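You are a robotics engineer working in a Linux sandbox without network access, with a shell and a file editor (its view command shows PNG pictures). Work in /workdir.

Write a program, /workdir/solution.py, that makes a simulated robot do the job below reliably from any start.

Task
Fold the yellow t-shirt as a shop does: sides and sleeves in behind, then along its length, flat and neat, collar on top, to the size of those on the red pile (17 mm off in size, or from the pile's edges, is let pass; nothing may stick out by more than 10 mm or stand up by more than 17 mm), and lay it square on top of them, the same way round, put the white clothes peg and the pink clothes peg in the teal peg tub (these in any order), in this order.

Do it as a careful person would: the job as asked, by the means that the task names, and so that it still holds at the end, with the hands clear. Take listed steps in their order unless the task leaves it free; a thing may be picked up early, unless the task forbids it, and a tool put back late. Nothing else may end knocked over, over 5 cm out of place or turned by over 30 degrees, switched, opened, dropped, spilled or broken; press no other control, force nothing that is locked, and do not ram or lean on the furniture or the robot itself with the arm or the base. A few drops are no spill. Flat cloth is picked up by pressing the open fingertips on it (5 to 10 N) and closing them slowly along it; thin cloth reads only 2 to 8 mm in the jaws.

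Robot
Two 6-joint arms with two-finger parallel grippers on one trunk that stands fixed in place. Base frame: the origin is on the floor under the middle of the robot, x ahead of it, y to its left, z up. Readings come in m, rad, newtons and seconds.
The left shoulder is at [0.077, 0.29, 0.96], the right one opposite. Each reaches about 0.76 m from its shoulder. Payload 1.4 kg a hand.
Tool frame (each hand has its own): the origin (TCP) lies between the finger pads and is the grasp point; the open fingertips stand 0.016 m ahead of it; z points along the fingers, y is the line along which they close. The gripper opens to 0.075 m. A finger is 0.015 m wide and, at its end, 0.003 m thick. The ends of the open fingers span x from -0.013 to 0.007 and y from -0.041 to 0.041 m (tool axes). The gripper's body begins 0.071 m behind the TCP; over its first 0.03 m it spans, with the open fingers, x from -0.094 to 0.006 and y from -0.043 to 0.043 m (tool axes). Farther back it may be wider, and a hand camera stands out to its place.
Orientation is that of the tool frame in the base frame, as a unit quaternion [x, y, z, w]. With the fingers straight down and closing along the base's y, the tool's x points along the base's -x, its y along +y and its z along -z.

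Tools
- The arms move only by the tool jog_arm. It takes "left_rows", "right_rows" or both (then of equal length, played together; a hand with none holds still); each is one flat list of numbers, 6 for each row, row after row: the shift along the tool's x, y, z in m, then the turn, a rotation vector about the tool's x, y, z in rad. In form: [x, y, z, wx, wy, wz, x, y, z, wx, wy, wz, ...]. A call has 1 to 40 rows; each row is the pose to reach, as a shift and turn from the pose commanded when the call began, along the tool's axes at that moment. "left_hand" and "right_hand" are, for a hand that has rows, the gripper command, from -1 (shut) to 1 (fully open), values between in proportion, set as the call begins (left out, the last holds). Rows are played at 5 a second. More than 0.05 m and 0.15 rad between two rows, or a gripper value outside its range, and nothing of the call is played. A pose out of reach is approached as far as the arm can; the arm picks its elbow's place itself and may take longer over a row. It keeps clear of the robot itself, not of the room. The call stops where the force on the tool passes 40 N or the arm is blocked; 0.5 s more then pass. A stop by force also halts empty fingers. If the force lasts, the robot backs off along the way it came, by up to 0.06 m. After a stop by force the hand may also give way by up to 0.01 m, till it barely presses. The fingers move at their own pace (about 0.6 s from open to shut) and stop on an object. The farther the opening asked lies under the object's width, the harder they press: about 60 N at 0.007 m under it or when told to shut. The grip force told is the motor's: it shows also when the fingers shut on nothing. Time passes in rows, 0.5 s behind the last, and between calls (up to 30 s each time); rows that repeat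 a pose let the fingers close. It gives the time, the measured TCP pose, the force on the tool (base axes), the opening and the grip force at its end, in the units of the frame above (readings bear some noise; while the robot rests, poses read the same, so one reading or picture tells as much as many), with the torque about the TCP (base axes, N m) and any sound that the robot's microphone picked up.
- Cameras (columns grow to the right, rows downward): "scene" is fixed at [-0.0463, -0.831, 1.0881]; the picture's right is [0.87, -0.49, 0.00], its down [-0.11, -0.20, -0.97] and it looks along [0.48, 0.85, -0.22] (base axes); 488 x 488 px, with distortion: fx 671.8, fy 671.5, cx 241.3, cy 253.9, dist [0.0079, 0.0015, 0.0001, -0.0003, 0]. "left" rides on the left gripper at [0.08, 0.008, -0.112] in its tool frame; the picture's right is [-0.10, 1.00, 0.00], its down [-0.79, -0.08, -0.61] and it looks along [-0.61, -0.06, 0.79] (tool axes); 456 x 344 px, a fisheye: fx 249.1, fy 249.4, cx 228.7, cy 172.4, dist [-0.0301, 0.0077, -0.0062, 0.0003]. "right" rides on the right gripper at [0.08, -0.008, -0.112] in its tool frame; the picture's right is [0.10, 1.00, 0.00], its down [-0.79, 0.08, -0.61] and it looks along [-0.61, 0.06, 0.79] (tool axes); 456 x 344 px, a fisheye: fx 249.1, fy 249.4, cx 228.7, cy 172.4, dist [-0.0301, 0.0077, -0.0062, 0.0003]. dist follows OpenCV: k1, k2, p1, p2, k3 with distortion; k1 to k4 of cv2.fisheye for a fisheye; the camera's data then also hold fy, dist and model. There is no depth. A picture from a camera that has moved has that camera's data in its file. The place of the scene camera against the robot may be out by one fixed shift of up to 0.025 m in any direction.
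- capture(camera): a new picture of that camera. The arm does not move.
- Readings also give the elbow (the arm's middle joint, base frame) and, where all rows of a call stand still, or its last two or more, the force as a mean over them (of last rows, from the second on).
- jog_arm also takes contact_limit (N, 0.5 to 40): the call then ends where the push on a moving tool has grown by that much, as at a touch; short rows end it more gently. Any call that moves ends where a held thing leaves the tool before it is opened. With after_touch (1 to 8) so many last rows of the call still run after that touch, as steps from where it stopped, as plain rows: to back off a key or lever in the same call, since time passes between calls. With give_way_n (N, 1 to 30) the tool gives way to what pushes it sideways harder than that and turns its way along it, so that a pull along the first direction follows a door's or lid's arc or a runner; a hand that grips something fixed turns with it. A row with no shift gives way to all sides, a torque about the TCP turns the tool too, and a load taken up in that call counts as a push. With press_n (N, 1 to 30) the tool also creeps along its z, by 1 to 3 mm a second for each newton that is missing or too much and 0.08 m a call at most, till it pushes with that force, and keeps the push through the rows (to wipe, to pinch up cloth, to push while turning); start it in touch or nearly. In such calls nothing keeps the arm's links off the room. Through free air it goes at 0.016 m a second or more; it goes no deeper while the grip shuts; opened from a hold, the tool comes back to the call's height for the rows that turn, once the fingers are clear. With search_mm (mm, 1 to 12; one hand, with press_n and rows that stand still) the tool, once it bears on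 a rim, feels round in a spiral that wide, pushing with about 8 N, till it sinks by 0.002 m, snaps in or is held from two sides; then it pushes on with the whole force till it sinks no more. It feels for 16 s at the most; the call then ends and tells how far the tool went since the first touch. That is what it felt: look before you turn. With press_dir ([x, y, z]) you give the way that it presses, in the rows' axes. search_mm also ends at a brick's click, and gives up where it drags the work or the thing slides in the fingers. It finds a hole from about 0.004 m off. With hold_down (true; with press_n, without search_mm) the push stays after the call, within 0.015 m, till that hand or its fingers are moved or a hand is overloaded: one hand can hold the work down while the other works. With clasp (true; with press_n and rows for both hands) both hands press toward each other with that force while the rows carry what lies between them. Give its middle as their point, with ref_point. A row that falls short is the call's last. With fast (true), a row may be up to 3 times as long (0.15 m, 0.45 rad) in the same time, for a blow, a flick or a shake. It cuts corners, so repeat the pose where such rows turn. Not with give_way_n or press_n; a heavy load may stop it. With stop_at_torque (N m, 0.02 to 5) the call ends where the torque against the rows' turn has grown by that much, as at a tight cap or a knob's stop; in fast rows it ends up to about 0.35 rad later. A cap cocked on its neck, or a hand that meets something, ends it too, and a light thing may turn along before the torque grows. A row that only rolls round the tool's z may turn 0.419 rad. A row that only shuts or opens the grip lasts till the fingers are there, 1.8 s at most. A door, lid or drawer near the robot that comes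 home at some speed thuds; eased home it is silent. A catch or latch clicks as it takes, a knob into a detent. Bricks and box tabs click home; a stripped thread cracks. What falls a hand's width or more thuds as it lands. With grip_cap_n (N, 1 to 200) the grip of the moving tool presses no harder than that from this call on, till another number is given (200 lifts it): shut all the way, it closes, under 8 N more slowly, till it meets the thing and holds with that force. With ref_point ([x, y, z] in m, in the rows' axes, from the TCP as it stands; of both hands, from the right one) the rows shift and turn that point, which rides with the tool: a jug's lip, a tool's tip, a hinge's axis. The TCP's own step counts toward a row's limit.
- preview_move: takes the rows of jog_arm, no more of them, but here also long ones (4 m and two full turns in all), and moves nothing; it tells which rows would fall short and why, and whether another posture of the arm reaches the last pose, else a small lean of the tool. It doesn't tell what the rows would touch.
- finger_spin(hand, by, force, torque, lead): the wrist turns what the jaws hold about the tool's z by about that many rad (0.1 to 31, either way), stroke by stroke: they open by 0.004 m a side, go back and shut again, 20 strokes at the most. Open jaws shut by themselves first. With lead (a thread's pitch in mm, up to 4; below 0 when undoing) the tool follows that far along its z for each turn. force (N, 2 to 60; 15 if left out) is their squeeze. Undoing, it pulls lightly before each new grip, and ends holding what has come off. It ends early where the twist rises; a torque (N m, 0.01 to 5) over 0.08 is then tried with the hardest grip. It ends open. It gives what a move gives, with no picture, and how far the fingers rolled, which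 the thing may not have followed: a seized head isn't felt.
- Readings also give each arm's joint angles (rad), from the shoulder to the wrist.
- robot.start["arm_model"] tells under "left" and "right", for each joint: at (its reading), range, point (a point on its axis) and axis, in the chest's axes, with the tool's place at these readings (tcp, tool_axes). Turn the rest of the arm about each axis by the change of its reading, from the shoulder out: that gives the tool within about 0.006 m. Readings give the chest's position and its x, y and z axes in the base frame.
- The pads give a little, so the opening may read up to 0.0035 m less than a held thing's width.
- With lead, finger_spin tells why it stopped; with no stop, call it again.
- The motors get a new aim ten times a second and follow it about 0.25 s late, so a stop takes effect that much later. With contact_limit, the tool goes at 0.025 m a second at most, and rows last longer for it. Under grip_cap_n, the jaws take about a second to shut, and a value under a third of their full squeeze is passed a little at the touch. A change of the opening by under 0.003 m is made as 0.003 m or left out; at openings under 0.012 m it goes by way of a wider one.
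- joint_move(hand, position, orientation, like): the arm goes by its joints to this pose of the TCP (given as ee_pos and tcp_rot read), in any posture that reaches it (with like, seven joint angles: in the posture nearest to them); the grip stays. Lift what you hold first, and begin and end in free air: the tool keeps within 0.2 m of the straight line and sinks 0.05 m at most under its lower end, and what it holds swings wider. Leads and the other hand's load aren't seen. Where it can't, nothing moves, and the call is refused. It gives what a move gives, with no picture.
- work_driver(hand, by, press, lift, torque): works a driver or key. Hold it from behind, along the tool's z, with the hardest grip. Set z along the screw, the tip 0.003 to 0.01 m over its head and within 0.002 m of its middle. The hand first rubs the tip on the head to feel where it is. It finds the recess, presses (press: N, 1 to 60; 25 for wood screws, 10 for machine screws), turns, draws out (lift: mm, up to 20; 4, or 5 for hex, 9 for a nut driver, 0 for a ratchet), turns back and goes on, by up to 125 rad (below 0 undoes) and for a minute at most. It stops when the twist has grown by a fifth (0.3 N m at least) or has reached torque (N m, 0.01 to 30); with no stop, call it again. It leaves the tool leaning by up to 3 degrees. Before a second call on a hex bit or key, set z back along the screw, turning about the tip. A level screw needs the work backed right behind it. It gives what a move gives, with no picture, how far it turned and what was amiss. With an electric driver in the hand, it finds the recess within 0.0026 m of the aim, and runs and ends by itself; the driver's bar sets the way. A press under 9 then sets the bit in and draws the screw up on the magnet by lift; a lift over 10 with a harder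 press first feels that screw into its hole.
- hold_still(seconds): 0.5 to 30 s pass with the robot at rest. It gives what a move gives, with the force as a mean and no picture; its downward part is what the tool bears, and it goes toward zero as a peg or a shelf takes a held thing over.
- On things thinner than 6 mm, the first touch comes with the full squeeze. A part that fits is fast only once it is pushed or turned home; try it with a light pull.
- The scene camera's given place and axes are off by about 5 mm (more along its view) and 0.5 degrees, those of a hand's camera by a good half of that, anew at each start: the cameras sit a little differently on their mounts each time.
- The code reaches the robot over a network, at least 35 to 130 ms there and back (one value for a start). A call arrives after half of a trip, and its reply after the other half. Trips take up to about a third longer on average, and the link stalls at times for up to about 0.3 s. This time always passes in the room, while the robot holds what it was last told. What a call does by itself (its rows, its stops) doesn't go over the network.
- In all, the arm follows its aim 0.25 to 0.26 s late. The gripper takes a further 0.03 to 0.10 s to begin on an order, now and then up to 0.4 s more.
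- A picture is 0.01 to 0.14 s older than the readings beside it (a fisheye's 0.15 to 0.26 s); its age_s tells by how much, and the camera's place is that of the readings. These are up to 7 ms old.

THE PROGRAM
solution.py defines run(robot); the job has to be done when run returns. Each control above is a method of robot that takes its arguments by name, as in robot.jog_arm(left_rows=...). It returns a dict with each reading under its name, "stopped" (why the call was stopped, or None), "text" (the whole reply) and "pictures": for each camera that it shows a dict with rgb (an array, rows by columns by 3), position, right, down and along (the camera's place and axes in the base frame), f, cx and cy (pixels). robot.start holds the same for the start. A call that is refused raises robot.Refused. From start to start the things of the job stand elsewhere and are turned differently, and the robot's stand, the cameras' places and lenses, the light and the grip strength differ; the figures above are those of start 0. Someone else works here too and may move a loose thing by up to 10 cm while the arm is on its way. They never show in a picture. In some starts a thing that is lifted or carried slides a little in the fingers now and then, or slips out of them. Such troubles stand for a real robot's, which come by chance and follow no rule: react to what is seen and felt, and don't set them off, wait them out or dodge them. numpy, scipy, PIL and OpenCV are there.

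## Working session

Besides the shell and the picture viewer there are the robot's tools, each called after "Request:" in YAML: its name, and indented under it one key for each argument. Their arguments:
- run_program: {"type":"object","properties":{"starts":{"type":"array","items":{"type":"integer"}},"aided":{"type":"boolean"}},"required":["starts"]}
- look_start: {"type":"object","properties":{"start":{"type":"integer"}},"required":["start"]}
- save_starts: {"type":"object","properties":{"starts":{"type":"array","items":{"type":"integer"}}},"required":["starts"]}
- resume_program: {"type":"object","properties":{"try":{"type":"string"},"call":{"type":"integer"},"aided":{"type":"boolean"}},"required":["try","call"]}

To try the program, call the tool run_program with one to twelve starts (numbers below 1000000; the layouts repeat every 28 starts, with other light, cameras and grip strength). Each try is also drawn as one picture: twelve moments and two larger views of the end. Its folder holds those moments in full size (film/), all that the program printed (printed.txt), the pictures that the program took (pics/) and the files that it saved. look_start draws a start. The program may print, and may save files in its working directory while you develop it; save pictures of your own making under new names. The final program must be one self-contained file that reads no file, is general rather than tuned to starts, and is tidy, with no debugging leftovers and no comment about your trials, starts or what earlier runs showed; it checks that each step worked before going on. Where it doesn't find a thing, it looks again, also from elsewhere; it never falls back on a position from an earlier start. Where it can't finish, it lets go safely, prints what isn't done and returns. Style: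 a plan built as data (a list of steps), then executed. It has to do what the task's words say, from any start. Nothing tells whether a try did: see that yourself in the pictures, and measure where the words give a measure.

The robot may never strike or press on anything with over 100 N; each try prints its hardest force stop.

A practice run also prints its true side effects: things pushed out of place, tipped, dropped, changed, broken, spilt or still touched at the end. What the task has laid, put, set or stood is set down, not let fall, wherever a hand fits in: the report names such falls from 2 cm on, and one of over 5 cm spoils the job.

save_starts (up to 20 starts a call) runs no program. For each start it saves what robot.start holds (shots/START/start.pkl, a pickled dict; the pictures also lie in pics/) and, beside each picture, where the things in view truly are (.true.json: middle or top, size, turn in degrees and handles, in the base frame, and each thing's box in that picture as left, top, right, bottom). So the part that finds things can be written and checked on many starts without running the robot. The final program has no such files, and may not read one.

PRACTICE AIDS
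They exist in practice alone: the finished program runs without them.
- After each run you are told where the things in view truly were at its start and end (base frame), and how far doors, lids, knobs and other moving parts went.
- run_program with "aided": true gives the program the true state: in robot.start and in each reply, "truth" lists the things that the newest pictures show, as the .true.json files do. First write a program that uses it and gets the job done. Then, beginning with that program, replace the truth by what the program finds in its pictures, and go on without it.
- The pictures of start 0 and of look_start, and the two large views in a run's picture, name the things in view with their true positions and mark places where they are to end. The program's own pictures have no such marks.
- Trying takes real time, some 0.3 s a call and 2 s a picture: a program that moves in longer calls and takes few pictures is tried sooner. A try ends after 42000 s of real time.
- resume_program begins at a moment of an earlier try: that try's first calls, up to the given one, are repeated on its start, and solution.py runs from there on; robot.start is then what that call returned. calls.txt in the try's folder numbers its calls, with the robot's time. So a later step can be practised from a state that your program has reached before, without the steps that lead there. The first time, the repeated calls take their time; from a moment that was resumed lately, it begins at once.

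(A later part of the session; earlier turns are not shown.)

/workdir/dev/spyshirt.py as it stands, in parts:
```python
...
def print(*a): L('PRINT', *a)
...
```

```bash
cd /workdir && cat dev/spyshirt.py dev/spyon.py dev/hooks.py dev/mock.py dev/mock2.py dev/off.py dev/build.sh dev/b.sh dev/v.sh dev/st.sh dev/rows.py dev/sheet.py dev/ed.py; ls runs | tail -30
```

```text
STORE = []; MOST_LAYS = 10
def keys(sc):
    T = SPY.truth
    if 'yellow t-shirt' not in T: return None
    if 'folded red t-shirt' not in T: return None
    if 'shift' not in vars(SPY):
        SPY.turn = np.mean([a.error[0] for a in sc.rig.arms]); SPY.shift = sc.pile.origin - rot_z(SPY.turn)[:2, :2] @ np.array(T['folded red t-shirt']['centre'][:2])
    t = T['yellow t-shirt']; return np.array(t['own_corners'] + [t['neck'], t['centre']]) @ rot_z(SPY.turn).T + np.r_[SPY.shift, -TABLE]
_tv = top_view
def top_view(views, grid, height):
    r = _tv(views, grid, height); top_view.last = (views, grid, height, r[0]); return r
NOTE = ['']
def _look(eyes, sight, *a):
    views, g, h, img = top_view.last; K = keys(eyes.scene); img = img.copy(); o = sight.outline
    STORE.append(dict(views=pack(views), K=K, c=o.centre, h=h, note=NOTE[0])); pickle.dump(STORE, open('looks.pkl', 'wb')); n = len(STORE)
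    text = '%d/%d %s' % (START, n, NOTE[0])
    if K is not None:
        for i, k in enumerate(K[:5]):
            u = tuple(g.pixels(k).astype(int)); cv2.circle(img, u, 2, (255, 0, 0), -1); cv2.putText(img, 'hHsSn'[i], u, 0, .6, (255, 0, 0), 1)
        text += ' h%.0f' % (1000 * (SPY.truth['yellow t-shirt']['top_z'] - TABLE))
    mid = g.pixels((o.points.min(0) + o.points.max(0)) / 2); half = 190 if np.ptp(o.points, axis=0).max() > .33 else 120
    img = cv2.resize(cv2.getRectSubPix(img.clip(0, 255).astype(np.uint8), (2 * half, 2 * half), tuple(mid.tolist())), (380, 380), interpolation=cv2.INTER_CUBIC)
    cv2.putText(img, text, (5, 20), 0, .7, (255, 255, 255), 2); save('look%02d' % n, img); L('look', n, NOTE[0], round(o.area, 3), o.centre)
watch(Eyes, 'look', _look)
watch(Sight, 'pose', lambda s, f: L('  pose', f.origin, round(f.turn % 6.283, 2), 'up' * bool(s.face_up(f)), [round(s.shows(p, f), 2).item() for p in (COLLAR, FLANKS[1], FLANKS[-1], BODY)]))
_moves = Spreader.moves
def _m(s, *a):
    for m in _moves(s, *a): NOTE[0] = m[0]; L(' try', m[0], *[g.place for g in m[1].values()]); yield m
Spreader.moves = _m
watch(Lay, 'ways', lambda s, r, g, f: L('  lay', f.origin, round(float(f.turn), 2)))
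watch(Strip, '__init__', lambda s, r, *a: L('  strip', (s.sides.T * 1000).round().astype(int).tolist(), s.length))
watch(Packet, '__init__', lambda s, r, *a: L('  packet', s.size, s.frame.origin, s.frame.turn))
MOST_FRESH_STARTS = 0
watch(Stacker, 'stack', lambda s, r: L('  RESULT', s.folder.packet.size, s.scene.pile.local(s.folder.packet.frame.origin), wrap(s.folder.packet.frame.turn - s.scene.pile.turn)))
def _ff(s, r):
    g, f = s.frame, s.spreader.laid; P = g.local(s.sight.outline.points); L('  first', f and f.local(g.origin), f and wrap(g.turn - f.turn), np.array([P[abs(P[:,1]-y)<.004,0].max() for y in (.02,.1,.2,.3,.38)]))
watch(Folder, 'fold_first_side', _ff)
_run, _plan = run, make_plan
def print(*a): L('PRINT', *a)
def make_plan(rig):
    plan = _plan(rig)
    for st in plan:
        def act(*a, st=st, f=st.action):
            L('STEP', st.name); NOTE[0] = '_'.join(st.name.split()[-2:]); f(*a)
            if f.__name__ in ('explore', 'clear_away'): keep_scene(getattr(f.__self__, 'scene', f.__self__))
        st.action = act
    return plan
def run(robot):
    global SPY
    SPY = Spy(robot)
    try: _run(SPY)
    except Exception: L('CRASH', traceback.format_exc()[-900:]); builtins.print('CRASH')
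SPY = None
def L(*a): SPY.log(*a)
def watch(cls, name, tell):
    old = getattr(cls, name)
    def new(self, *a, **k):
        r = old(self, *a, **k); tell(self, r, *a, **k); return r
    setattr(cls, name, new)
def pack(V): return [(v.arm.side, v.rgb, v.position, v.axes, v.shut, v.q, v.way) for v in V]
def mm(arms): return [round(a.width * 1000, 1) for a in arms]
watch(Course, '__init__', lambda s, r, *a: (s.grasp or not s.sound) and L('  course', ''.join(a.side[0] for a in s.arms), s.length, round(s.cost), round(s.fault, 1)))
watch(Hands, 'take', lambda s, r, c, *a: L('  pinch', r, mm(c.arms), [((a.pose()[0] - w.places[HOLD_ROW]) * 1000).round().tolist() for a, w in zip(c.arms, c.ways)]))
watch(Hands, 'follow', lambda s, r, c, *a: L('  follow', r, mm(c.arms), [((a.pose()[0] - w.places[-1]) * 1000).round().tolist() for a, w in zip(c.arms, c.ways)]))
_lg = Hands.let_go
def let_go(s, arms, *o): L('  open from', mm(arms)); _lg(s, arms, *o)
Hands.let_go = let_go
watch(Rig, 'recover', lambda s, r, a: L('  RECOVER', a.side))
watch(Scene, 'locate', lambda s, r, n: L('  at', n, r.centre, round(r.turn, 2)))
def keep_scene(sc):
    sv = sc.survey; pickle.dump(dict(errors=[a.error for a in sc.rig.arms], table=sv.table, places=sv.places, heap=sc.shirt.mean(0), pile=(sc.pile.origin, sc.pile.turn), things={k: vars(b) for k, b in sc.things.items()}), open('/workdir/dev/scene/%d.pkl' % START, 'wb'))
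def load_scene(sc, n):
    D = pickle.load(open('/workdir/dev/scene/%d.pkl' % n, 'rb')); sc.rig.left.error, sc.rig.right.error = D['errors']; sc.survey.table, sc.survey.places, sc.shirt = D['table'], D['places'], disc(D['heap'], .17)
    sc.pile = Frame(*D['pile']); sc.things = {k: Block(**b) for k, b in D['things'].items()}
import os, time, pickle, builtins, traceback
START = int(os.getcwd().split('start')[-1].split('_')[0]) if 'start' in os.getcwd() else -1
class Spy:
    def __init__(s, robot):
        s.r = robot; s.start = robot.start; s.Refused = robot.Refused; s.calls = 0
        if 'arm_model' not in s.start or s.start.get('time_s', 1) > 0:
            s.start = robot.hold_still(seconds=.5); s.start['pictures'] = {c: robot.capture(camera=c)['pictures'][c] for c in ('left', 'right')}; s.calls = 3
        s.last = s.start; s.truth = {}; s.t0 = time.time(); s.f = open('log.txt', 'w'); s.see(robot.start)
    def see(s, r):
        for t in r.get('truth', [])[::-1]:
            if 'centre' in t: s.truth[t['name']] = t
    def log(s, *a):
        builtins.print('[%.0f|%.0f|c%d]' % (time.time() - s.t0, s.last['time_s'], s.calls), *[np.round(x, 4 if isinstance(x, float) else 3).tolist() if isinstance(x, (np.ndarray, float)) else x for x in a], file=s.f, flush=True)
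    def __getattr__(s, n):
        def f(**k):
            r = getattr(s.r, n)(**k); s.see(r); s.calls += 1
            if 'time_s' in r:
                s.last = r
                extra = [l for l in r['text'].split('\n') if not l.startswith(('left_', 'right_', 'chest', 'time_s', 'stops so')) and 'joints allow' not in l]
                if extra or r['stopped']: s.log('   !!', n, r['stopped'], extra)
            return r
        return f
def save(name, img): cv2.imwrite(name + '.png', np.clip(img[..., ::-1], 0, 255).astype(np.uint8))
# dry run of the planning with ideal cloth: python3 dev/mock.py layouts...
exec(open('/workdir/dev/off.py').read())
import time
def play(s,tracks,jaws=None,push=0.,settle=0):
    for a,t in tracks.items(): a.aim=a.read=a.command=np.array(t[-1]); a.in_step=True; a.width=.007
    return True
Rig.play=play
LOG=[]
_c=Course.__init__
def ci(s,*a):
    _c(s,*a)
    if s.grasp: LOG.append(''.join(a.side[0] for a in s.arms)+('%.0f'%s.fault if s.sound else '!%.0f'%s.fault)); Course.last=s
Course.__init__=ci
HALF=[(0,0),(.159,0),(.159,.258),*CUFF,(.21,.343),(.173,.373),SHOULDER_END]+HALF_COLLAR
FULL=np.array(HALF+mirrored(HALF)); RECT=np.array([(-.094,-.115),(.094,-.115),(.094,.095),(.05,.115),(-.05,.115),(-.094,.095)])
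def sight_of(P,up=None):
    g=Grid(P.mean(0),.4,.0015); m=cv2.fillPoly(np.zeros((g.size,g.size),np.uint8),[g.pixels(P).round().astype(np.int32)],1)
    s=Sight.__new__(Sight); s.outline=Outline(m,g); s.print=np.zeros((0,2)) if up is None else np.tile(up,(1000,1)); return s
def report(n):
    print(n,' '.join(LOG[:6]),end=' | '); LOG.clear()
def fr(f): return '(%.2f %.2f %.0f)'%(*f.origin,np.degrees(wrap(f.turn)))
def draw(P,col): cv2.polylines(IM,[G.pixels(P).round().astype(np.int32)],True,col)
def to_packet(n):
    global sc,rig,l,r,hands,eyes,sp,fo,IM,G
    sc=scene_of(n); rig=sc.rig; l,r=rig.arms; hands=Hands(rig,sc); eyes=Eyes(rig,sc); sp=Spreader(rig,sc,hands,eyes); fo=Folder(rig,sc,hands,eyes,sp)
    for p in PEGS: sc.things.pop(p,None)
    G=Grid((.45,.2),.62,.0035); IM=draw_scene(sc,G); cv2.putText(IM,str(n),(5,20),0,.7,(255,255,255),2)
    sp.hang({l:Grip(sc.shirt.mean(0),0,1)},one_hand_lay('left')); report('R'+fr(sp.laid)); f=sp.laid
    sp.hang({r:Grip(f(-.02,0),f.turn,.7),l:Grip(f(-.47,0),f.turn,.7)},diagonal_lay(.47)); report('C'+fr(sp.laid)); f=sp.laid
    sp.hang({r:Grip(f(-.28,.23),f.turn+.5,.4),l:Grip(f(0,.47),f.turn,.8)},side_lay((.125,.388),(.149,.01),.15,BEFORE_FOLDING)); report('D'+fr(sp.laid)); f=sp.laid
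    fo.frame,fo.sight=f,sight_of(f(FULL))
    shapes=iter([lambda:sp.laid(FULL.clip(-1,[.093,1]))]*2+[lambda:sp.laid(FULL.clip([-.09,-1],[.093,1]))])
    eyes.look=lambda *a: sight_of(next(shapes)())
    def measure(e,h): fo.sight=sight_of(e(RECT)); fo.packet=Packet(fo.sight.outline,e.turn); draw(e(RECT),(255,255,255))
    fo.measure=measure
    fo.fold_first_side(); draw(sp.laid(FULL.clip(-1,[.093,1])),(255,255,0)); report('F'+fr(sp.laid)); fo.fold_second_side(); fo.fold_second_sleeve(); report('G'); fo.fold_length(); report('H'+fr(fo.packet.frame))
    pickle.dump((fo.packet.frame.origin,fo.packet.frame.turn),open('/workdir/dev/scene/p%d.pk'%n,'wb'))
if __name__=='__main__':
  IMS=[]
  for n in map(int,sys.argv[1:]):
    t=time.time(); print('\n',n,end=': ')
    try: to_packet(n)
    except Trouble as e: report('TROUBLE '+str(e))
    print('%.0fs'%(time.time()-t),end=''); IMS.append(IM)
  save('tmp',tile(IMS,4))
__name__='x'; exec(open('/workdir/dev/mock.py').read()); IMS=[]
for n in map(int,sys.argv[1:]):
    t=time.time(); print('\n',n,end=': ')
    sc=scene_of(n); rig=sc.rig; hands=Hands(rig,sc); fo=Folder(rig,sc,hands,None,None); st=Stacker(rig,sc,hands,None,fo); fo.measure=sc.find_pile=lambda *a:0
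    G=Grid((.5,.05),.5,.003); IM=draw_scene(sc,G); cv2.putText(IM,str(n),(5,20),0,.7,(255,255,255),2)
    e=Frame(*pickle.load(open('/workdir/dev/scene/p%d.pk'%n,'rb'))); e=Frame(e(0,-float(os.environ.get('TOW',0))),e.turn); fo.packet=Packet(sight_of(e(RECT)).outline,e.turn)
    try: st.stack(); report('S')
    except Trouble as x: report('TROUBLE')
    draw(e(RECT),(255,255,0))
    cv2.polylines(IM,[G.pixels(Course.last.ways[0].places[:,:2]).round().astype(np.int32)],False,(255,255,255))
    c=Course.last; a=c.arms[0]; T=[a.pose_at(c.tracks[a][i])[1] for i in (TOUCH_ROW,HOLD_ROW,-14,-1)]; print('yawerr',[round(np.degrees(wrap(angle_of(m[:,2])-c.ways[0].closing[i]))) for m,i in zip(T,(TOUCH_ROW,HOLD_ROW,-14,-1))],'lean',[round(np.arccos(-m[2,2]),1).item() for m in T],'roll',[round(m[2,0],1).item() for m in T],round(c.tracks[a][-1][5],1),end=''); IMS.append(IM)
save('tmp',tile(IMS,4))
# offline access to the sources and to saved looks
import glob,pickle,os,sys
exec(''.join(open(f).read() for f in sorted(glob.glob('/workdir/src/[a-y]_*.py'))))
def save(name, img): cv2.imwrite('/workdir/pics/'+name + '.png', np.clip(img[..., ::-1], 0, 255).astype(np.uint8))
_S=pickle.load(open('/workdir/shots/0/start.pkl','rb'))
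ARMS={s:Arm(s,_S) for s in ('left','right')}
def views_of(look):
    out=[]
    for t in look['views']:
        v=View(ARMS[t[0]],t[1]); v.position,v.axes,v.shut=t[2:5]; out.append(v)
    return out
def looks(run): return pickle.load(open(glob.glob('/workdir/runs/'+run.rstrip('/')+'/looks.pkl')[0],'rb'))
def survey_of(n):
    D=pickle.load(open('/workdir/dev/sv/%d.pkl'%n,'rb'))
    for s,e in zip(('left','right'),D['errors']): ARMS[s]=Arm(s,D['start']); ARMS[s].error=e
    return D
def tile(ims,cols):
    ims=list(ims)
    while len(ims)%cols: ims.append(0*ims[0])
    return np.vstack([np.hstack(ims[i:i+cols]) for i in range(0,len(ims),cols)])
class _Robot: start=_S
_RIG=[]
def scene_of(n):
    if not _RIG: _RIG.append(Rig(_Robot))
    sc=Scene(_RIG[0]); D = pickle.load(open('/workdir/dev/scene/%d.pkl' % n, 'rb')); sc.rig.left.error, sc.rig.right.error = D['errors']; sc.survey.table, sc.survey.places, sc.shirt = D['table'], D['places'], disc(D['heap'], .17)
    sc.pile = Frame(*D['pile']); sc.things = {k: Block(**b) for k, b in D['things'].items()}
    for a in sc.rig.arms: a.aim=a.rest_joints()
    return sc
def draw_scene(sc,g):
    P=g.all_places(); im=np.zeros(P.shape[:2]+(3,),np.uint8); im[sc.survey.margin(P)>0]=(60,80,110)
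    for k,b in list(sc.things.items())+[('t',TRUNK[0])]: im[b.gap(P)<0]={'pile':(190,50,50),'tub':(0,150,130)}.get(k,(130,130,130))
    for a in sc.rig.arms: cv2.circle(im,tuple(g.pixels(a.base).astype(int)),int(.65/g.cell),(0,160,0))
    return im
def sight_at(look,h=None):
    g=Grid(look['c'],.4,.0015); im,seen=top_view(views_of(look),g,look['h'] if h is None else h); c=Colours(im); s=Sight(Outline(ndimage.binary_opening(c.shirt&seen,iterations=2),g),c); s.im=im; s.g=g; return s
#!/bin/bash
# usage: build.sh extra files ; smoke-tests up to the first robot call
cd /workdir; cat src/[a-y]_*.py dev/hooks.py "$@" > solution.py; mkdir -p /tmp/sm_start0; cd /tmp/sm_start0
python3 - <<'P'
import runpy,pickle
class R:
    start=pickle.load(open('/workdir/shots/0/start.pkl','rb')); Refused=KeyError
    def __getattr__(s,n): print('smoke ok',n); raise SystemExit
runpy.run_path('/workdir/solution.py')['run'](R())
print(open('log.txt').read()[-900:])
P
cd /workdir; bash dev/build.sh dev/spyon.py dev/spyshirt.py dev/res.py "$@"
# v.sh 'globs within last run' cols size [log lines]
cd /workdir; R=$(ls runs | sort -V | tail -n1); grep -v '!!' runs/$R/log.txt | tail -n ${4:-8} | cut -c1-400; grep '!!' runs/$R/log.txt | head -n1 | cut -c1-230; set -f; G=""; for g in $1; do G="$G $R/$g"; done; python3 dev/sheet.py "$G" $2 $3
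#!/bin/bash
# one line per start of a run
cd /workdir; date; for r in $(ls -d runs/$1_* | sort -V); do echo "${r#*start}: $(grep -oP '\] look \d+ \K\S+' $r/log.txt | tr '\n' ' ')| $(grep -E 'PRINT|CRASH|Error' $r/log.txt | grep -v 'Not done' | cut -d' ' -f3- | cut -c1-90 | tr '\n' ';') stops $(grep -c '!!' $r/log.txt) $(tail -n1 $r/log.txt | cut -d' ' -f1)"; done
# rows.py run size [first last] [starts..]: one row of looks per start
import sys,glob,cv2,numpy as np,re
run,sz=sys.argv[1],int(sys.argv[2]); a,b=(int(x) for x in (sys.argv[3:5] or (0,99))); only=sys.argv[5:]
R=sorted(glob.glob('/workdir/runs/%s_*'%run),key=lambda f:int(f.split('start')[-1])); rows=[]
for r in R:
    if only and r.split('start')[-1] not in only: continue
    rows.append([cv2.resize(cv2.imread(f),(sz,sz),interpolation=cv2.INTER_AREA) for f in sorted(glob.glob(r+'/look*.png'))[a:b]])
rows=[r for r in rows if r]; n=max(map(len,rows)); cv2.imwrite('/workdir/pics/tmp.png',np.vstack([np.hstack(r+[0*r[0]]*(n-len(r))) for r in rows]))
# sheet.py 'glob glob ...' cols size   (globs relative to /workdir/runs)
import sys,glob,cv2,numpy as np
fs=[f for g in sys.argv[1].replace(',',' ').split() for f in sorted(glob.glob('/workdir/runs/'+g))]
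cols=int(sys.argv[2]);sz=int(sys.argv[3]); ims=[cv2.imread(f) for f in fs] or [np.zeros((1,100,3),np.uint8)]; h=sz*ims[0].shape[0]//ims[0].shape[1]
ims=[cv2.resize(i,(sz,h),interpolation=cv2.INTER_AREA if i.shape[1]>sz else cv2.INTER_CUBIC) for i in ims]
while len(ims)%cols: ims.append(0*ims[0])
cv2.imwrite('/workdir/pics/tmp.png',np.vstack([np.hstack(ims[i:i+cols]) for i in range(0,len(ims),cols)]))
def sub(p,*pairs):
    import glob
    p=glob.glob('/workdir/'+p+'*')[0]; s=open(p).read()
    for a,b in zip(pairs[::2],pairs[1::2]):
        if isinstance(a,tuple): i=s.index(a[0]); j=s.index(a[1],i) if a[1] else len(s); s=s[:i]+b+s[j:]
        else:
            assert a in s,(p,a); s=s.replace(a,b)
    open(p,'w').write(s)
031_start3
031_start32
031_start40
031_start48
031_start52
031_start54
031_start8
032_start38
033_start38
034_start38
035_start52
036_start52
037_start52
038_start52
039_start52
040_start38
041_start38
042_start38
043_start56
043_start57
043_start59
043_start60
043_start62
043_start64
043_start66
043_start67
043_start68
043_start69
043_start72
043_start76
```

```bash
cd /workdir && for s in 57 62 66 67 72; do echo == $s; grep -B2 -A1 '!!' runs/043_start$s/log.txt | cut -c1-330 | head -n 14; done; python3 - <<'P'
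import json
T=json.load(open(__import__('glob').glob('/workdir/shots/0/pics/*scene.true.json')[0]))
for t in (T if isinstance(T,list) else T['things']):
    if 'shirt' in t['name'] or 'pile' in t['name']: print(t)
P
```

```text
== 57
[1017|346|c212]   lay [0.462, 0.5] 2.96
[1018|346|c212]   course lr 44 198 4.4
[1038|354|c215]    !! jog_arm stopped in row 1 (right hand): the force on the tool passed its limit at 57 N (the readings are from after the stop); the commanded pose is now the measured one ['stopped in row 1 (right hand): the force on the tool passed its limit at 57 N (the readings are from after the stop); the commanded pose 
[1038|354|c215]   open from [18.0, 17.8]
== 62
[449|232|c168]   lay [0.488, -0.212] 4.64
[449|232|c168]   course l 59 136 3.7
[477|248|c172]    !! jog_arm stopped in row 2 (left hand): the force on the tool passed its limit at 40 N (the readings are from after the stop); the commanded pose is now the measured one ['stopped in row 2 (left hand): the force on the tool passed its limit at 40 N (the readings are from after the stop); the commanded pose is 
[477|248|c172]   open from [9.9]
== 66
[111|142|c119]   follow True [18.1] [[5.0, -0.0, 14.0]]
[111|142|c119]   open from [18.1]
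[112|143|c120]    !! jog_arm stopped in row 3 (right hand): the force on the tool passed its limit at 40 N (the readings are from after the stop); the commanded pose is now the measured one ['stopped in row 3 (right hand): the force on the tool passed its limit at 40 N (the readings are from after the stop); the commanded pose i
[113|144|c122]   RECOVER right
--
[683|268|c186]   lay [0.388, 0.412] 3.12
[683|268|c186]   course lr 45 99 0.2
[724|277|c190]    !! jog_arm stopped in row 2 (right hand): the force on the tool passed its limit at 60 N (the readings are from after the stop); the commanded pose is now the measured one ['stopped in row 2 (right hand): the force on the tool passed its limit at 60 N (the readings are from after the stop); the commanded pose i
[724|277|c190]   open from [2.7, 0.0]
== 67
[860|274|c182]   course rl 45 171 0.2
[894|283|c186]   pinch True [3.0, 2.2] [[-5.0, -5.0, 4.0], [6.0, 2.0, 3.0]]
[946|290|c187]    !! jog_arm None ["right hand out of reach, approached as far as the arm can: row 29 (row 29: the arm would meet the robot's body; short by 0.01 m and 0.035 rad)"]
[953|291|c188]    !! jog_arm None ["right hand out of reach, approached as far as the arm can: row 1 (row 1: the arm would meet the robot's body; short by 0.016 m and 0.07 rad)"]
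[960|291|c189]    !! jog_arm None ["right hand out of reach, approached as far as the arm can: row 1 (row 1: the arm would meet the robot's body; short by 0.016 m and 0.052 rad)"]
[960|291|c189]   follow False [2.6, 2.2] [[16.0, -39.0, 16.0], [8.0, -28.0, 7.0]]
[967|292|c190]    !! jog_arm None ["right hand out of reach, approached as far as the arm can: row 1 (row 1: the arm would meet the robot's body; short by 0.016 m and 0.052 rad)"]
[974|293|c191]    !! jog_arm None ["right hand out of reach, approached as far as the arm can: row 1 (row 1: the arm would meet the robot's body; short by 0.016 m and 0.052 rad)"]
[979|294|c192]    !! jog_arm None ["right hand out of reach, approached as far as the arm can: row 1 (row 1: the arm would meet the robot's body; short by 0.016 m and 0.052 rad)"]
[979|294|c192]   open from [2.6, 2.2]
[987|295|c193]    !! jog_arm None ["right hand out of reach, approached as far as the arm can: row 1 (row 1: the arm would meet the robot's body; short by 0.004 m and 0.035 rad)"]
[991|297|c195]   RECOVER right
== 72
[1316|428|c266]   course lr 39 247 0.7
[1349|436|c270]   pinch True [2.8, 1.4] [[5.0, -4.0, 4.0], [-0.0, -1.0, 5.0]]
[1383|440|c271]    !! jog_arm None ['right hand out of reach, approached as far as the arm can: row 21 (row 21: the arm would meet the other arm; short by 0.011 m and 0.07 rad)']
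[1388|441|c272]    !! jog_arm None ['right hand out of reach, approached as far as the arm can: row 1 (row 1: the arm would meet the other arm; short by 0.031 m and 0.175 rad)']
[1392|442|c273]    !! jog_arm None ['right hand out of reach, approached as far as the arm can: row 1 (row 1: the arm would meet the other arm; short by 0.03 m and 0.175 rad)']
[1392|442|c273]   follow False [2.5, 0.8] [[-5.0, -67.0, 48.0], [-5.0, -98.0, 58.0]]
[1397|443|c274]    !! jog_arm None ['right hand out of reach, approached as far as the arm can: row 1 (row 1: the arm would meet the other arm; short by 0.031 m and 0.157 rad)']
[1402|444|c275]    !! jog_arm None ['right hand out of reach, approached as far as the arm can: row 1 (row 1: the arm would meet the other arm; short by 0.029 m and 0.157 rad)', 'the left upper arm leant on something, up to 4 N']
[1408|444|c276]    !! jog_arm None ['right hand out of reach, approached as far as the arm can: row 1 (row 1: the arm would meet the other arm; short by 0.029 m and 0.157 rad)']
[1408|444|c276]   open from [2.5, 0.8]
[1418|446|c277]    !! jog_arm None ['the left upper arm leant on something, up to 5 N']
[1419|448|c279]   RECOVER left
{'name': 'yellow t-shirt', 'centre': [0.548, 0.274, 0.766], 'corners': [[0.515, 0.179, 0.771], [0.672, 0.221, 0.747], [0.544, 0.389, 0.748], [0.431, 0.271, 0.745]], 'top_z': 0.813, 'own_corners': [[0.567, 0.274, 0.741], [0.516, 0.317, 0.741], [0.483, 0.344, 0.745], [0.635, 0.227, 0.741]], 'lies_open': 0.24, 'neck': [0.51, 0.383, 0.741], 'box': [168, 241, 301, 291]}
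{'name': 'folded red t-shirt', 'centre': [0.592, -0.113, 0.771], 'size': [0.189, 0.229, 0.021], 'yaw': -83.0, 'tilt': 0, 'foot_top_z': [0.761, 0.782], 'box': [294, 288, 473, 349]}
{'name': 'folded red t-shirt', 'centre': [0.592, -0.105, 0.75], 'size': [0.189, 0.229, 0.021], 'yaw': -85.0, 'tilt': 0, 'foot_top_z': [0.738, 0.762], 'box': [288, 318, 467, 364]}
```

```bash
cd /workdir && python3 dev/rows.py 043 250 4 12 68 72 76 57 66 60 && bash dev/st.sh 043
```

```text
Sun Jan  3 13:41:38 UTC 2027
56: the_shirt end ends end ends side side side side side | spread the shirt: the shirt could not be spread out; stops 1 [1429|432|c260]
57: the_shirt end ends end ends side side first_side | fold in the first side: the first side is not folded neatly; stops 1 [1064|371|c228]
59: the_shirt end ends end ends side end ends end ends | spread the shirt: the shirt could not be spread out; stops 0 [1415|456|c262]
60: the_shirt end ends end ends side end side first_side | fold in the first side: the first side is not folded neatly; stops 0 [1107|391|c238]
62: the_shirt end ends end ends end ends end ends side | spread the shirt: the shirt could not be spread out; stops 1 [1353|462|c276]
64: the_shirt end ends end ends end ends end ends end | spread the shirt: the shirt could not be spread out; stops 0 [1345|482|c274]
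66: the_shirt end ends side side first_side | fold in the first side: the first side is not folded neatly; stops 2 [749|293|c203]
67: the_shirt end ends end ends side side first_side | fold in the first side: the first side is not folded neatly; stops 7 [1060|333|c219]
68: the_shirt end ends end ends side side first_side second_side second_sleeve | fold it along its length: the fingers did not get hold of the shirt; stops 0 [1239|390|c254]
69: the_shirt end end end ends end end ends end ends | spread the shirt: the shirt could not be spread out; stops 0 [1410|415|c246]
72: the_shirt end ends end ends side side side first_side second_side second_sleeve | fold it along its length: the shirt slipped out of the fingers; stops 7 [1423|454|c283]
76: the_shirt end ends side first_side second_side second_sleeve | fold it along its length: the fingers did not get hold of the shirt; stops 0 [850|297|c204]
```

View /workdir/pics/tmp.png

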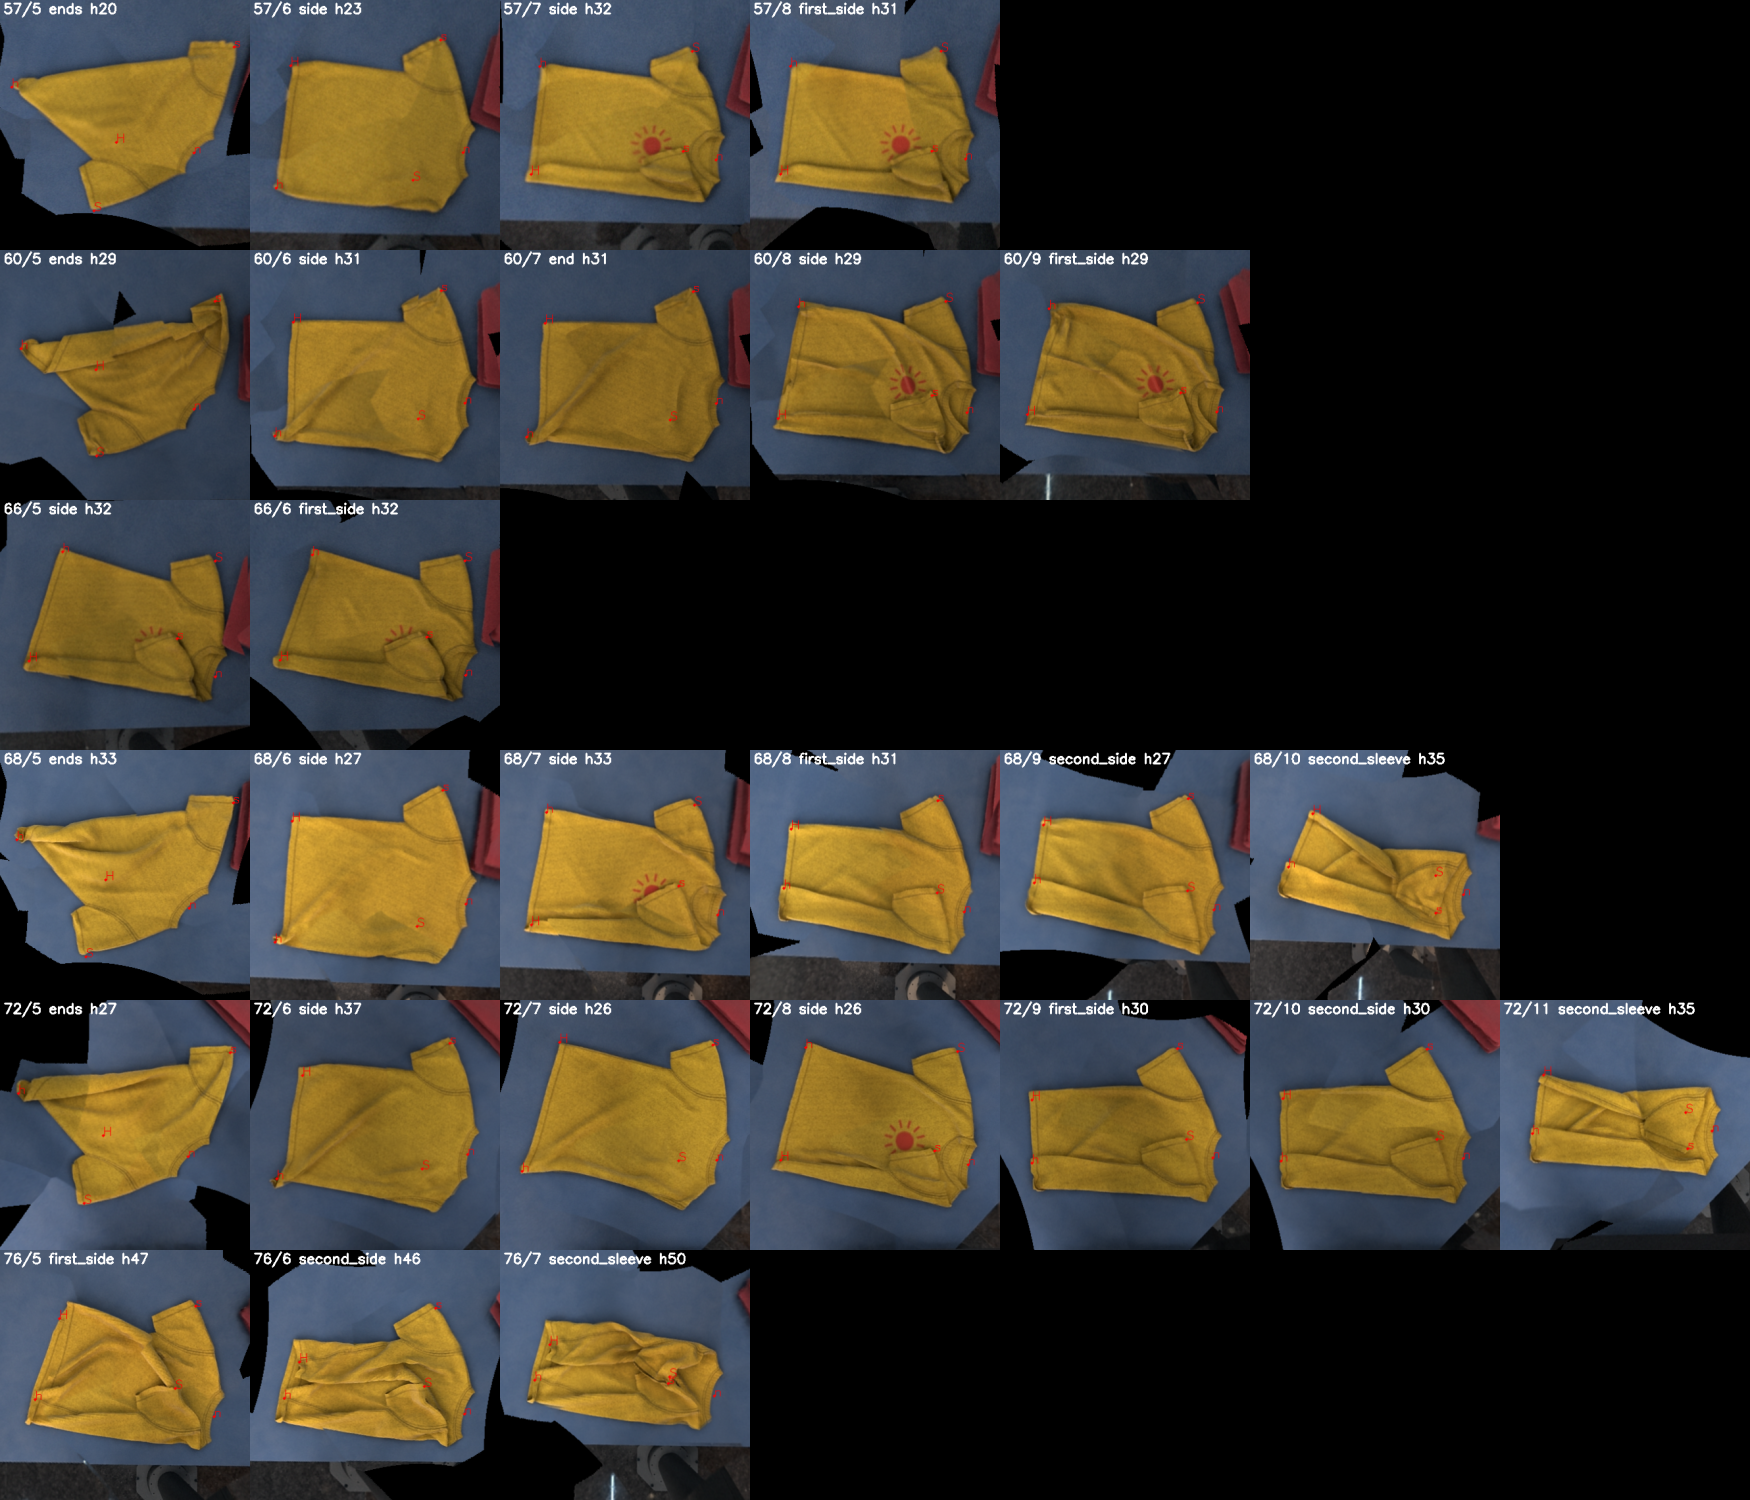

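```bash
cd /workdir && ls runs/043_start72 | head -20; sed -n '270,273p' runs/043_start72/calls.txt | cut -c1-300; grep -A12 'STEP fold it along' runs/043_start72/log.txt | grep -v '!!' | cut -c1-200; grep -E 'strip|first' runs/043_start72/log.txt; grep -B6 'c186\]' runs/043_start67/log.txt | cut -c1-200; cat dev/res.py dev/dry.py
```

```text
calls.txt
film
film.png
log.txt
look01.png
look02.png
look03.png
look04.png
look05.png
look06.png
look07.png
look08.png
look09.png
look10.png
look11.png
looks.pkl
pics
printed.txt
solution.py
270 435.5 s jog_arm
271 440.4 s jog_arm
272 441.2 s jog_arm
273 442.0 s jog_arm
[1315|428|c266] STEP fold it along its length
[1316|428|c266]   course lr 39 247 0.7
[1349|436|c270]   pinch True [2.8, 1.4] [[5.0, -4.0, 4.0], [-0.0, -1.0, 5.0]]
[1392|442|c273]   follow False [2.5, 0.8] [[-5.0, -67.0, 48.0], [-5.0, -98.0, 58.0]]
[1408|444|c276]   open from [2.5, 0.8]
[1419|448|c279]   RECOVER left
[1121|367|c229] STEP fold in the first side
[1212|392|c242] look 9 first_side 0.107 [0.405, 0.3]
[1212|392|c242]   first [0.036, -0.002] 0.1244 [0.072, 0.072, 0.08, 0.089, 0.104]
[1315|428|c266]   strip [[-106, -95, -84, -84, -94, -102], [93, 91, 92, 91, 91, 93]] 0.4212
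[839|263|c174]   open from [1.9, 2.2]
[858|274|c182] look 6 side 0.124 [0.44, 0.304]
[859|274|c182]   pose [0.655, 0.393] 1.92  [0.98, 0.51, 0.59, 0.54]
[859|274|c182]  try side [0.343, 0.155] [0.658, 0.304]
[860|274|c182]   lay [0.625, 0.425] 1.92
[860|274|c182]   course rl 45 171 0.2
[894|283|c186]   pinch True [3.0, 2.2] [[-5.0, -5.0, 4.0], [6.0, 2.0, 3.0]]
exec(open('/workdir/dev/xlib.py').read().split('def height_map')[1].split('def packet')[0].join(['def height_map','']))
SHOTS = [0]
def shot(cam='scene'):
    SHOTS[0] += 1; save('shot%02d' % SHOTS[0], np.array(SPY.capture(camera=cam)['pictures'][cam]['rgb']))
def stereo(centre, radius, base=0., arm=None):
    V = list(rig.look_round(arm or rig.by_distance(centre)[0], disc(centre, radius), 3)); g = Grid(centre, radius * 1.15, .0015)
    H, S = height_map(V, g, base, base + .06); im = cv2.applyColorMap(((H - base) / .06 * 255).clip(0, 255).astype(np.uint8), cv2.COLORMAP_TURBO)[..., ::-1]
    im = im * Colours(top_view(V, g, base + .015)[0]).shirt[..., None]; save('look%02dh' % len(STORE), cv2.resize(im, (380, 380)))
    STORE[-1]['stereo'] = pack(V); pickle.dump(STORE, open('looks.pkl', 'wb'))
def run(robot):
    global SPY, rig, sc, hands, eyes, pegs, sp, fo, l, r
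    SPY = Spy(robot); rig = Rig(SPY); sc = Scene(rig); hands, eyes = Hands(rig, sc), Eyes(rig, sc); pegs = Pegs(rig, sc, hands); sp = Spreader(rig, sc, hands, eyes); fo = Folder(rig, sc, hands, eyes, sp); l, r = rig.arms
    if os.path.exists('/workdir/dev/scene/%d.pkl' % START):
        load_scene(sc, START)
        for a in rig.arms: rig.get_in_step(a, a.rest_joints())
    else: sc.explore(); keep_scene(sc)
    try: main()
    except Exception: L('CRASH', *[x.strip() for x in traceback.format_exc().split('\n') if '~~' not in x and '^^' not in x][-6:])
# whole solution.py (with hooks) against a fake robot with ideal cloth: python3 dev/dry.py layout [tail]
import os,sys,pickle
N=int(sys.argv[1]); os.makedirs('/tmp/dry_start%d'%N,exist_ok=True); os.chdir('/tmp/dry_start%d'%N)
exec(open('/workdir/solution.py').read())
class R: start=pickle.load(open('/workdir/shots/0/start.pkl','rb')); Refused=KeyError
def keep_scene(sc): pass
def play(s,tracks,jaws=None,push=0.,settle=0):
    for a,t in tracks.items(): a.aim=a.read=a.command=np.array(t[-1]); a.in_step=True; a.width=.0065; s.commands(a,t,np.broadcast_to(push,len(t)))
    return True
Rig.play=play
HALF=[(0,0),(.159,0),(.159,.258),*CUFF,(.21,.343),(.173,.373),SHOULDER_END]+HALF_COLLAR; FULL=np.array(HALF+mirrored(HALF)); W={}
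def explore(sc):
    load_scene(sc,N); W.update(P=cv2.convexHull(np.float32(disc(sc.shirt.mean(0),.1)))[:,0],up=None,sc=sc); [sc.things.pop(p,0) for p in PEGS]
    for a in sc.rig.arms: a.aim=a.rest_joints()
    SPY.truth={'yellow t-shirt':dict(own_corners=[[0,0,0]]*2+[[.4,.2,0]]*2,neck=[0,0,0],centre=[0,0,0],top_z=.75),'folded red t-shirt':dict(centre=[0,0,0],yaw=0)}
Scene.explore=explore
def clear_away(s,n): pass
Pegs.clear_away=Pegs.put_in_tub=clear_away; Scene.find_pile=lambda s: None
def snap(rig,arm):
    v=View(arm,None); g=Grid((.5,.2),.6,.001); im=np.zeros((g.size,g.size,3),np.uint8); im[:]=(70,90,125); cv2.fillPoly(im,[g.pixels(W['P']).round().astype(np.int32)],(180,140,30))
    if W['up'] is not None: cv2.circle(im,tuple(g.pixels(W['up']).astype(int)),25,(170,50,30),-1)
    v.rgb=g.sample(im,v.ground(np.stack(np.meshgrid(np.arange(456),np.arange(344)),-1),W.get('h',.005))); v.rgb[300:,170:290]=60; return v
Rig.snap=snap
watch(Lay,'ways',lambda s,r,g,f,*a: W.update(lay=s,f=f))
def laid(hands,r,course,*a):
    f,lay,w=W['f'],W['lay'],course.ways; n=NOTE[0]; RECT=np.array([(-.094,-.115),(.094,-.115),(.094,.115),(-.094,.115)]); mid=np.mean([x.places[-1,:2] for x in w],0)
    if n in('any','end'): W.update(P=f(lay.rim.widened(.01)))
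    elif n=='ends':
        g=Frame((0,0),f.turn+np.pi-.9); g=Frame(f(0,.5)-g(.159,0),g.turn); W.update(P=g(FULL[1:-4]))
    elif n=='side': W.update(P=f(FULL.clip(-1,[.15,1])),up=f(0,.283))
    elif n=='first_side': W.update(P=f(FULL.clip(-1,[.097,1])),up=None)
    elif n=='second_side': pass
    elif n=='second_sleeve': W.update(P=f(FULL.clip([-.09,-1],[.097,1])))
    else:
        g=Frame(mid+.075*f.up,f.turn+np.pi) if n=='its_length' else W['sc'].pile if n=='the_pile' else Frame(Frame(mid,w[0].closing[-1]-np.pi)(-.082,.015),w[0].closing[-1]-np.pi)
        W.update(P=g(RECT),up=g(0,-.04),h=.015+.042*(n=='the_pile'))
watch(Hands,'set_down',laid)
run(R); builtins.print(''.join(l[:170] for l in open('log.txt').readlines()[-int((sys.argv+[4])[2]):]))
```

```bash
cd /workdir && python3 dev/rows.py 043 190 0 10 56 59 62 64 69
```

```text
(no output)
```

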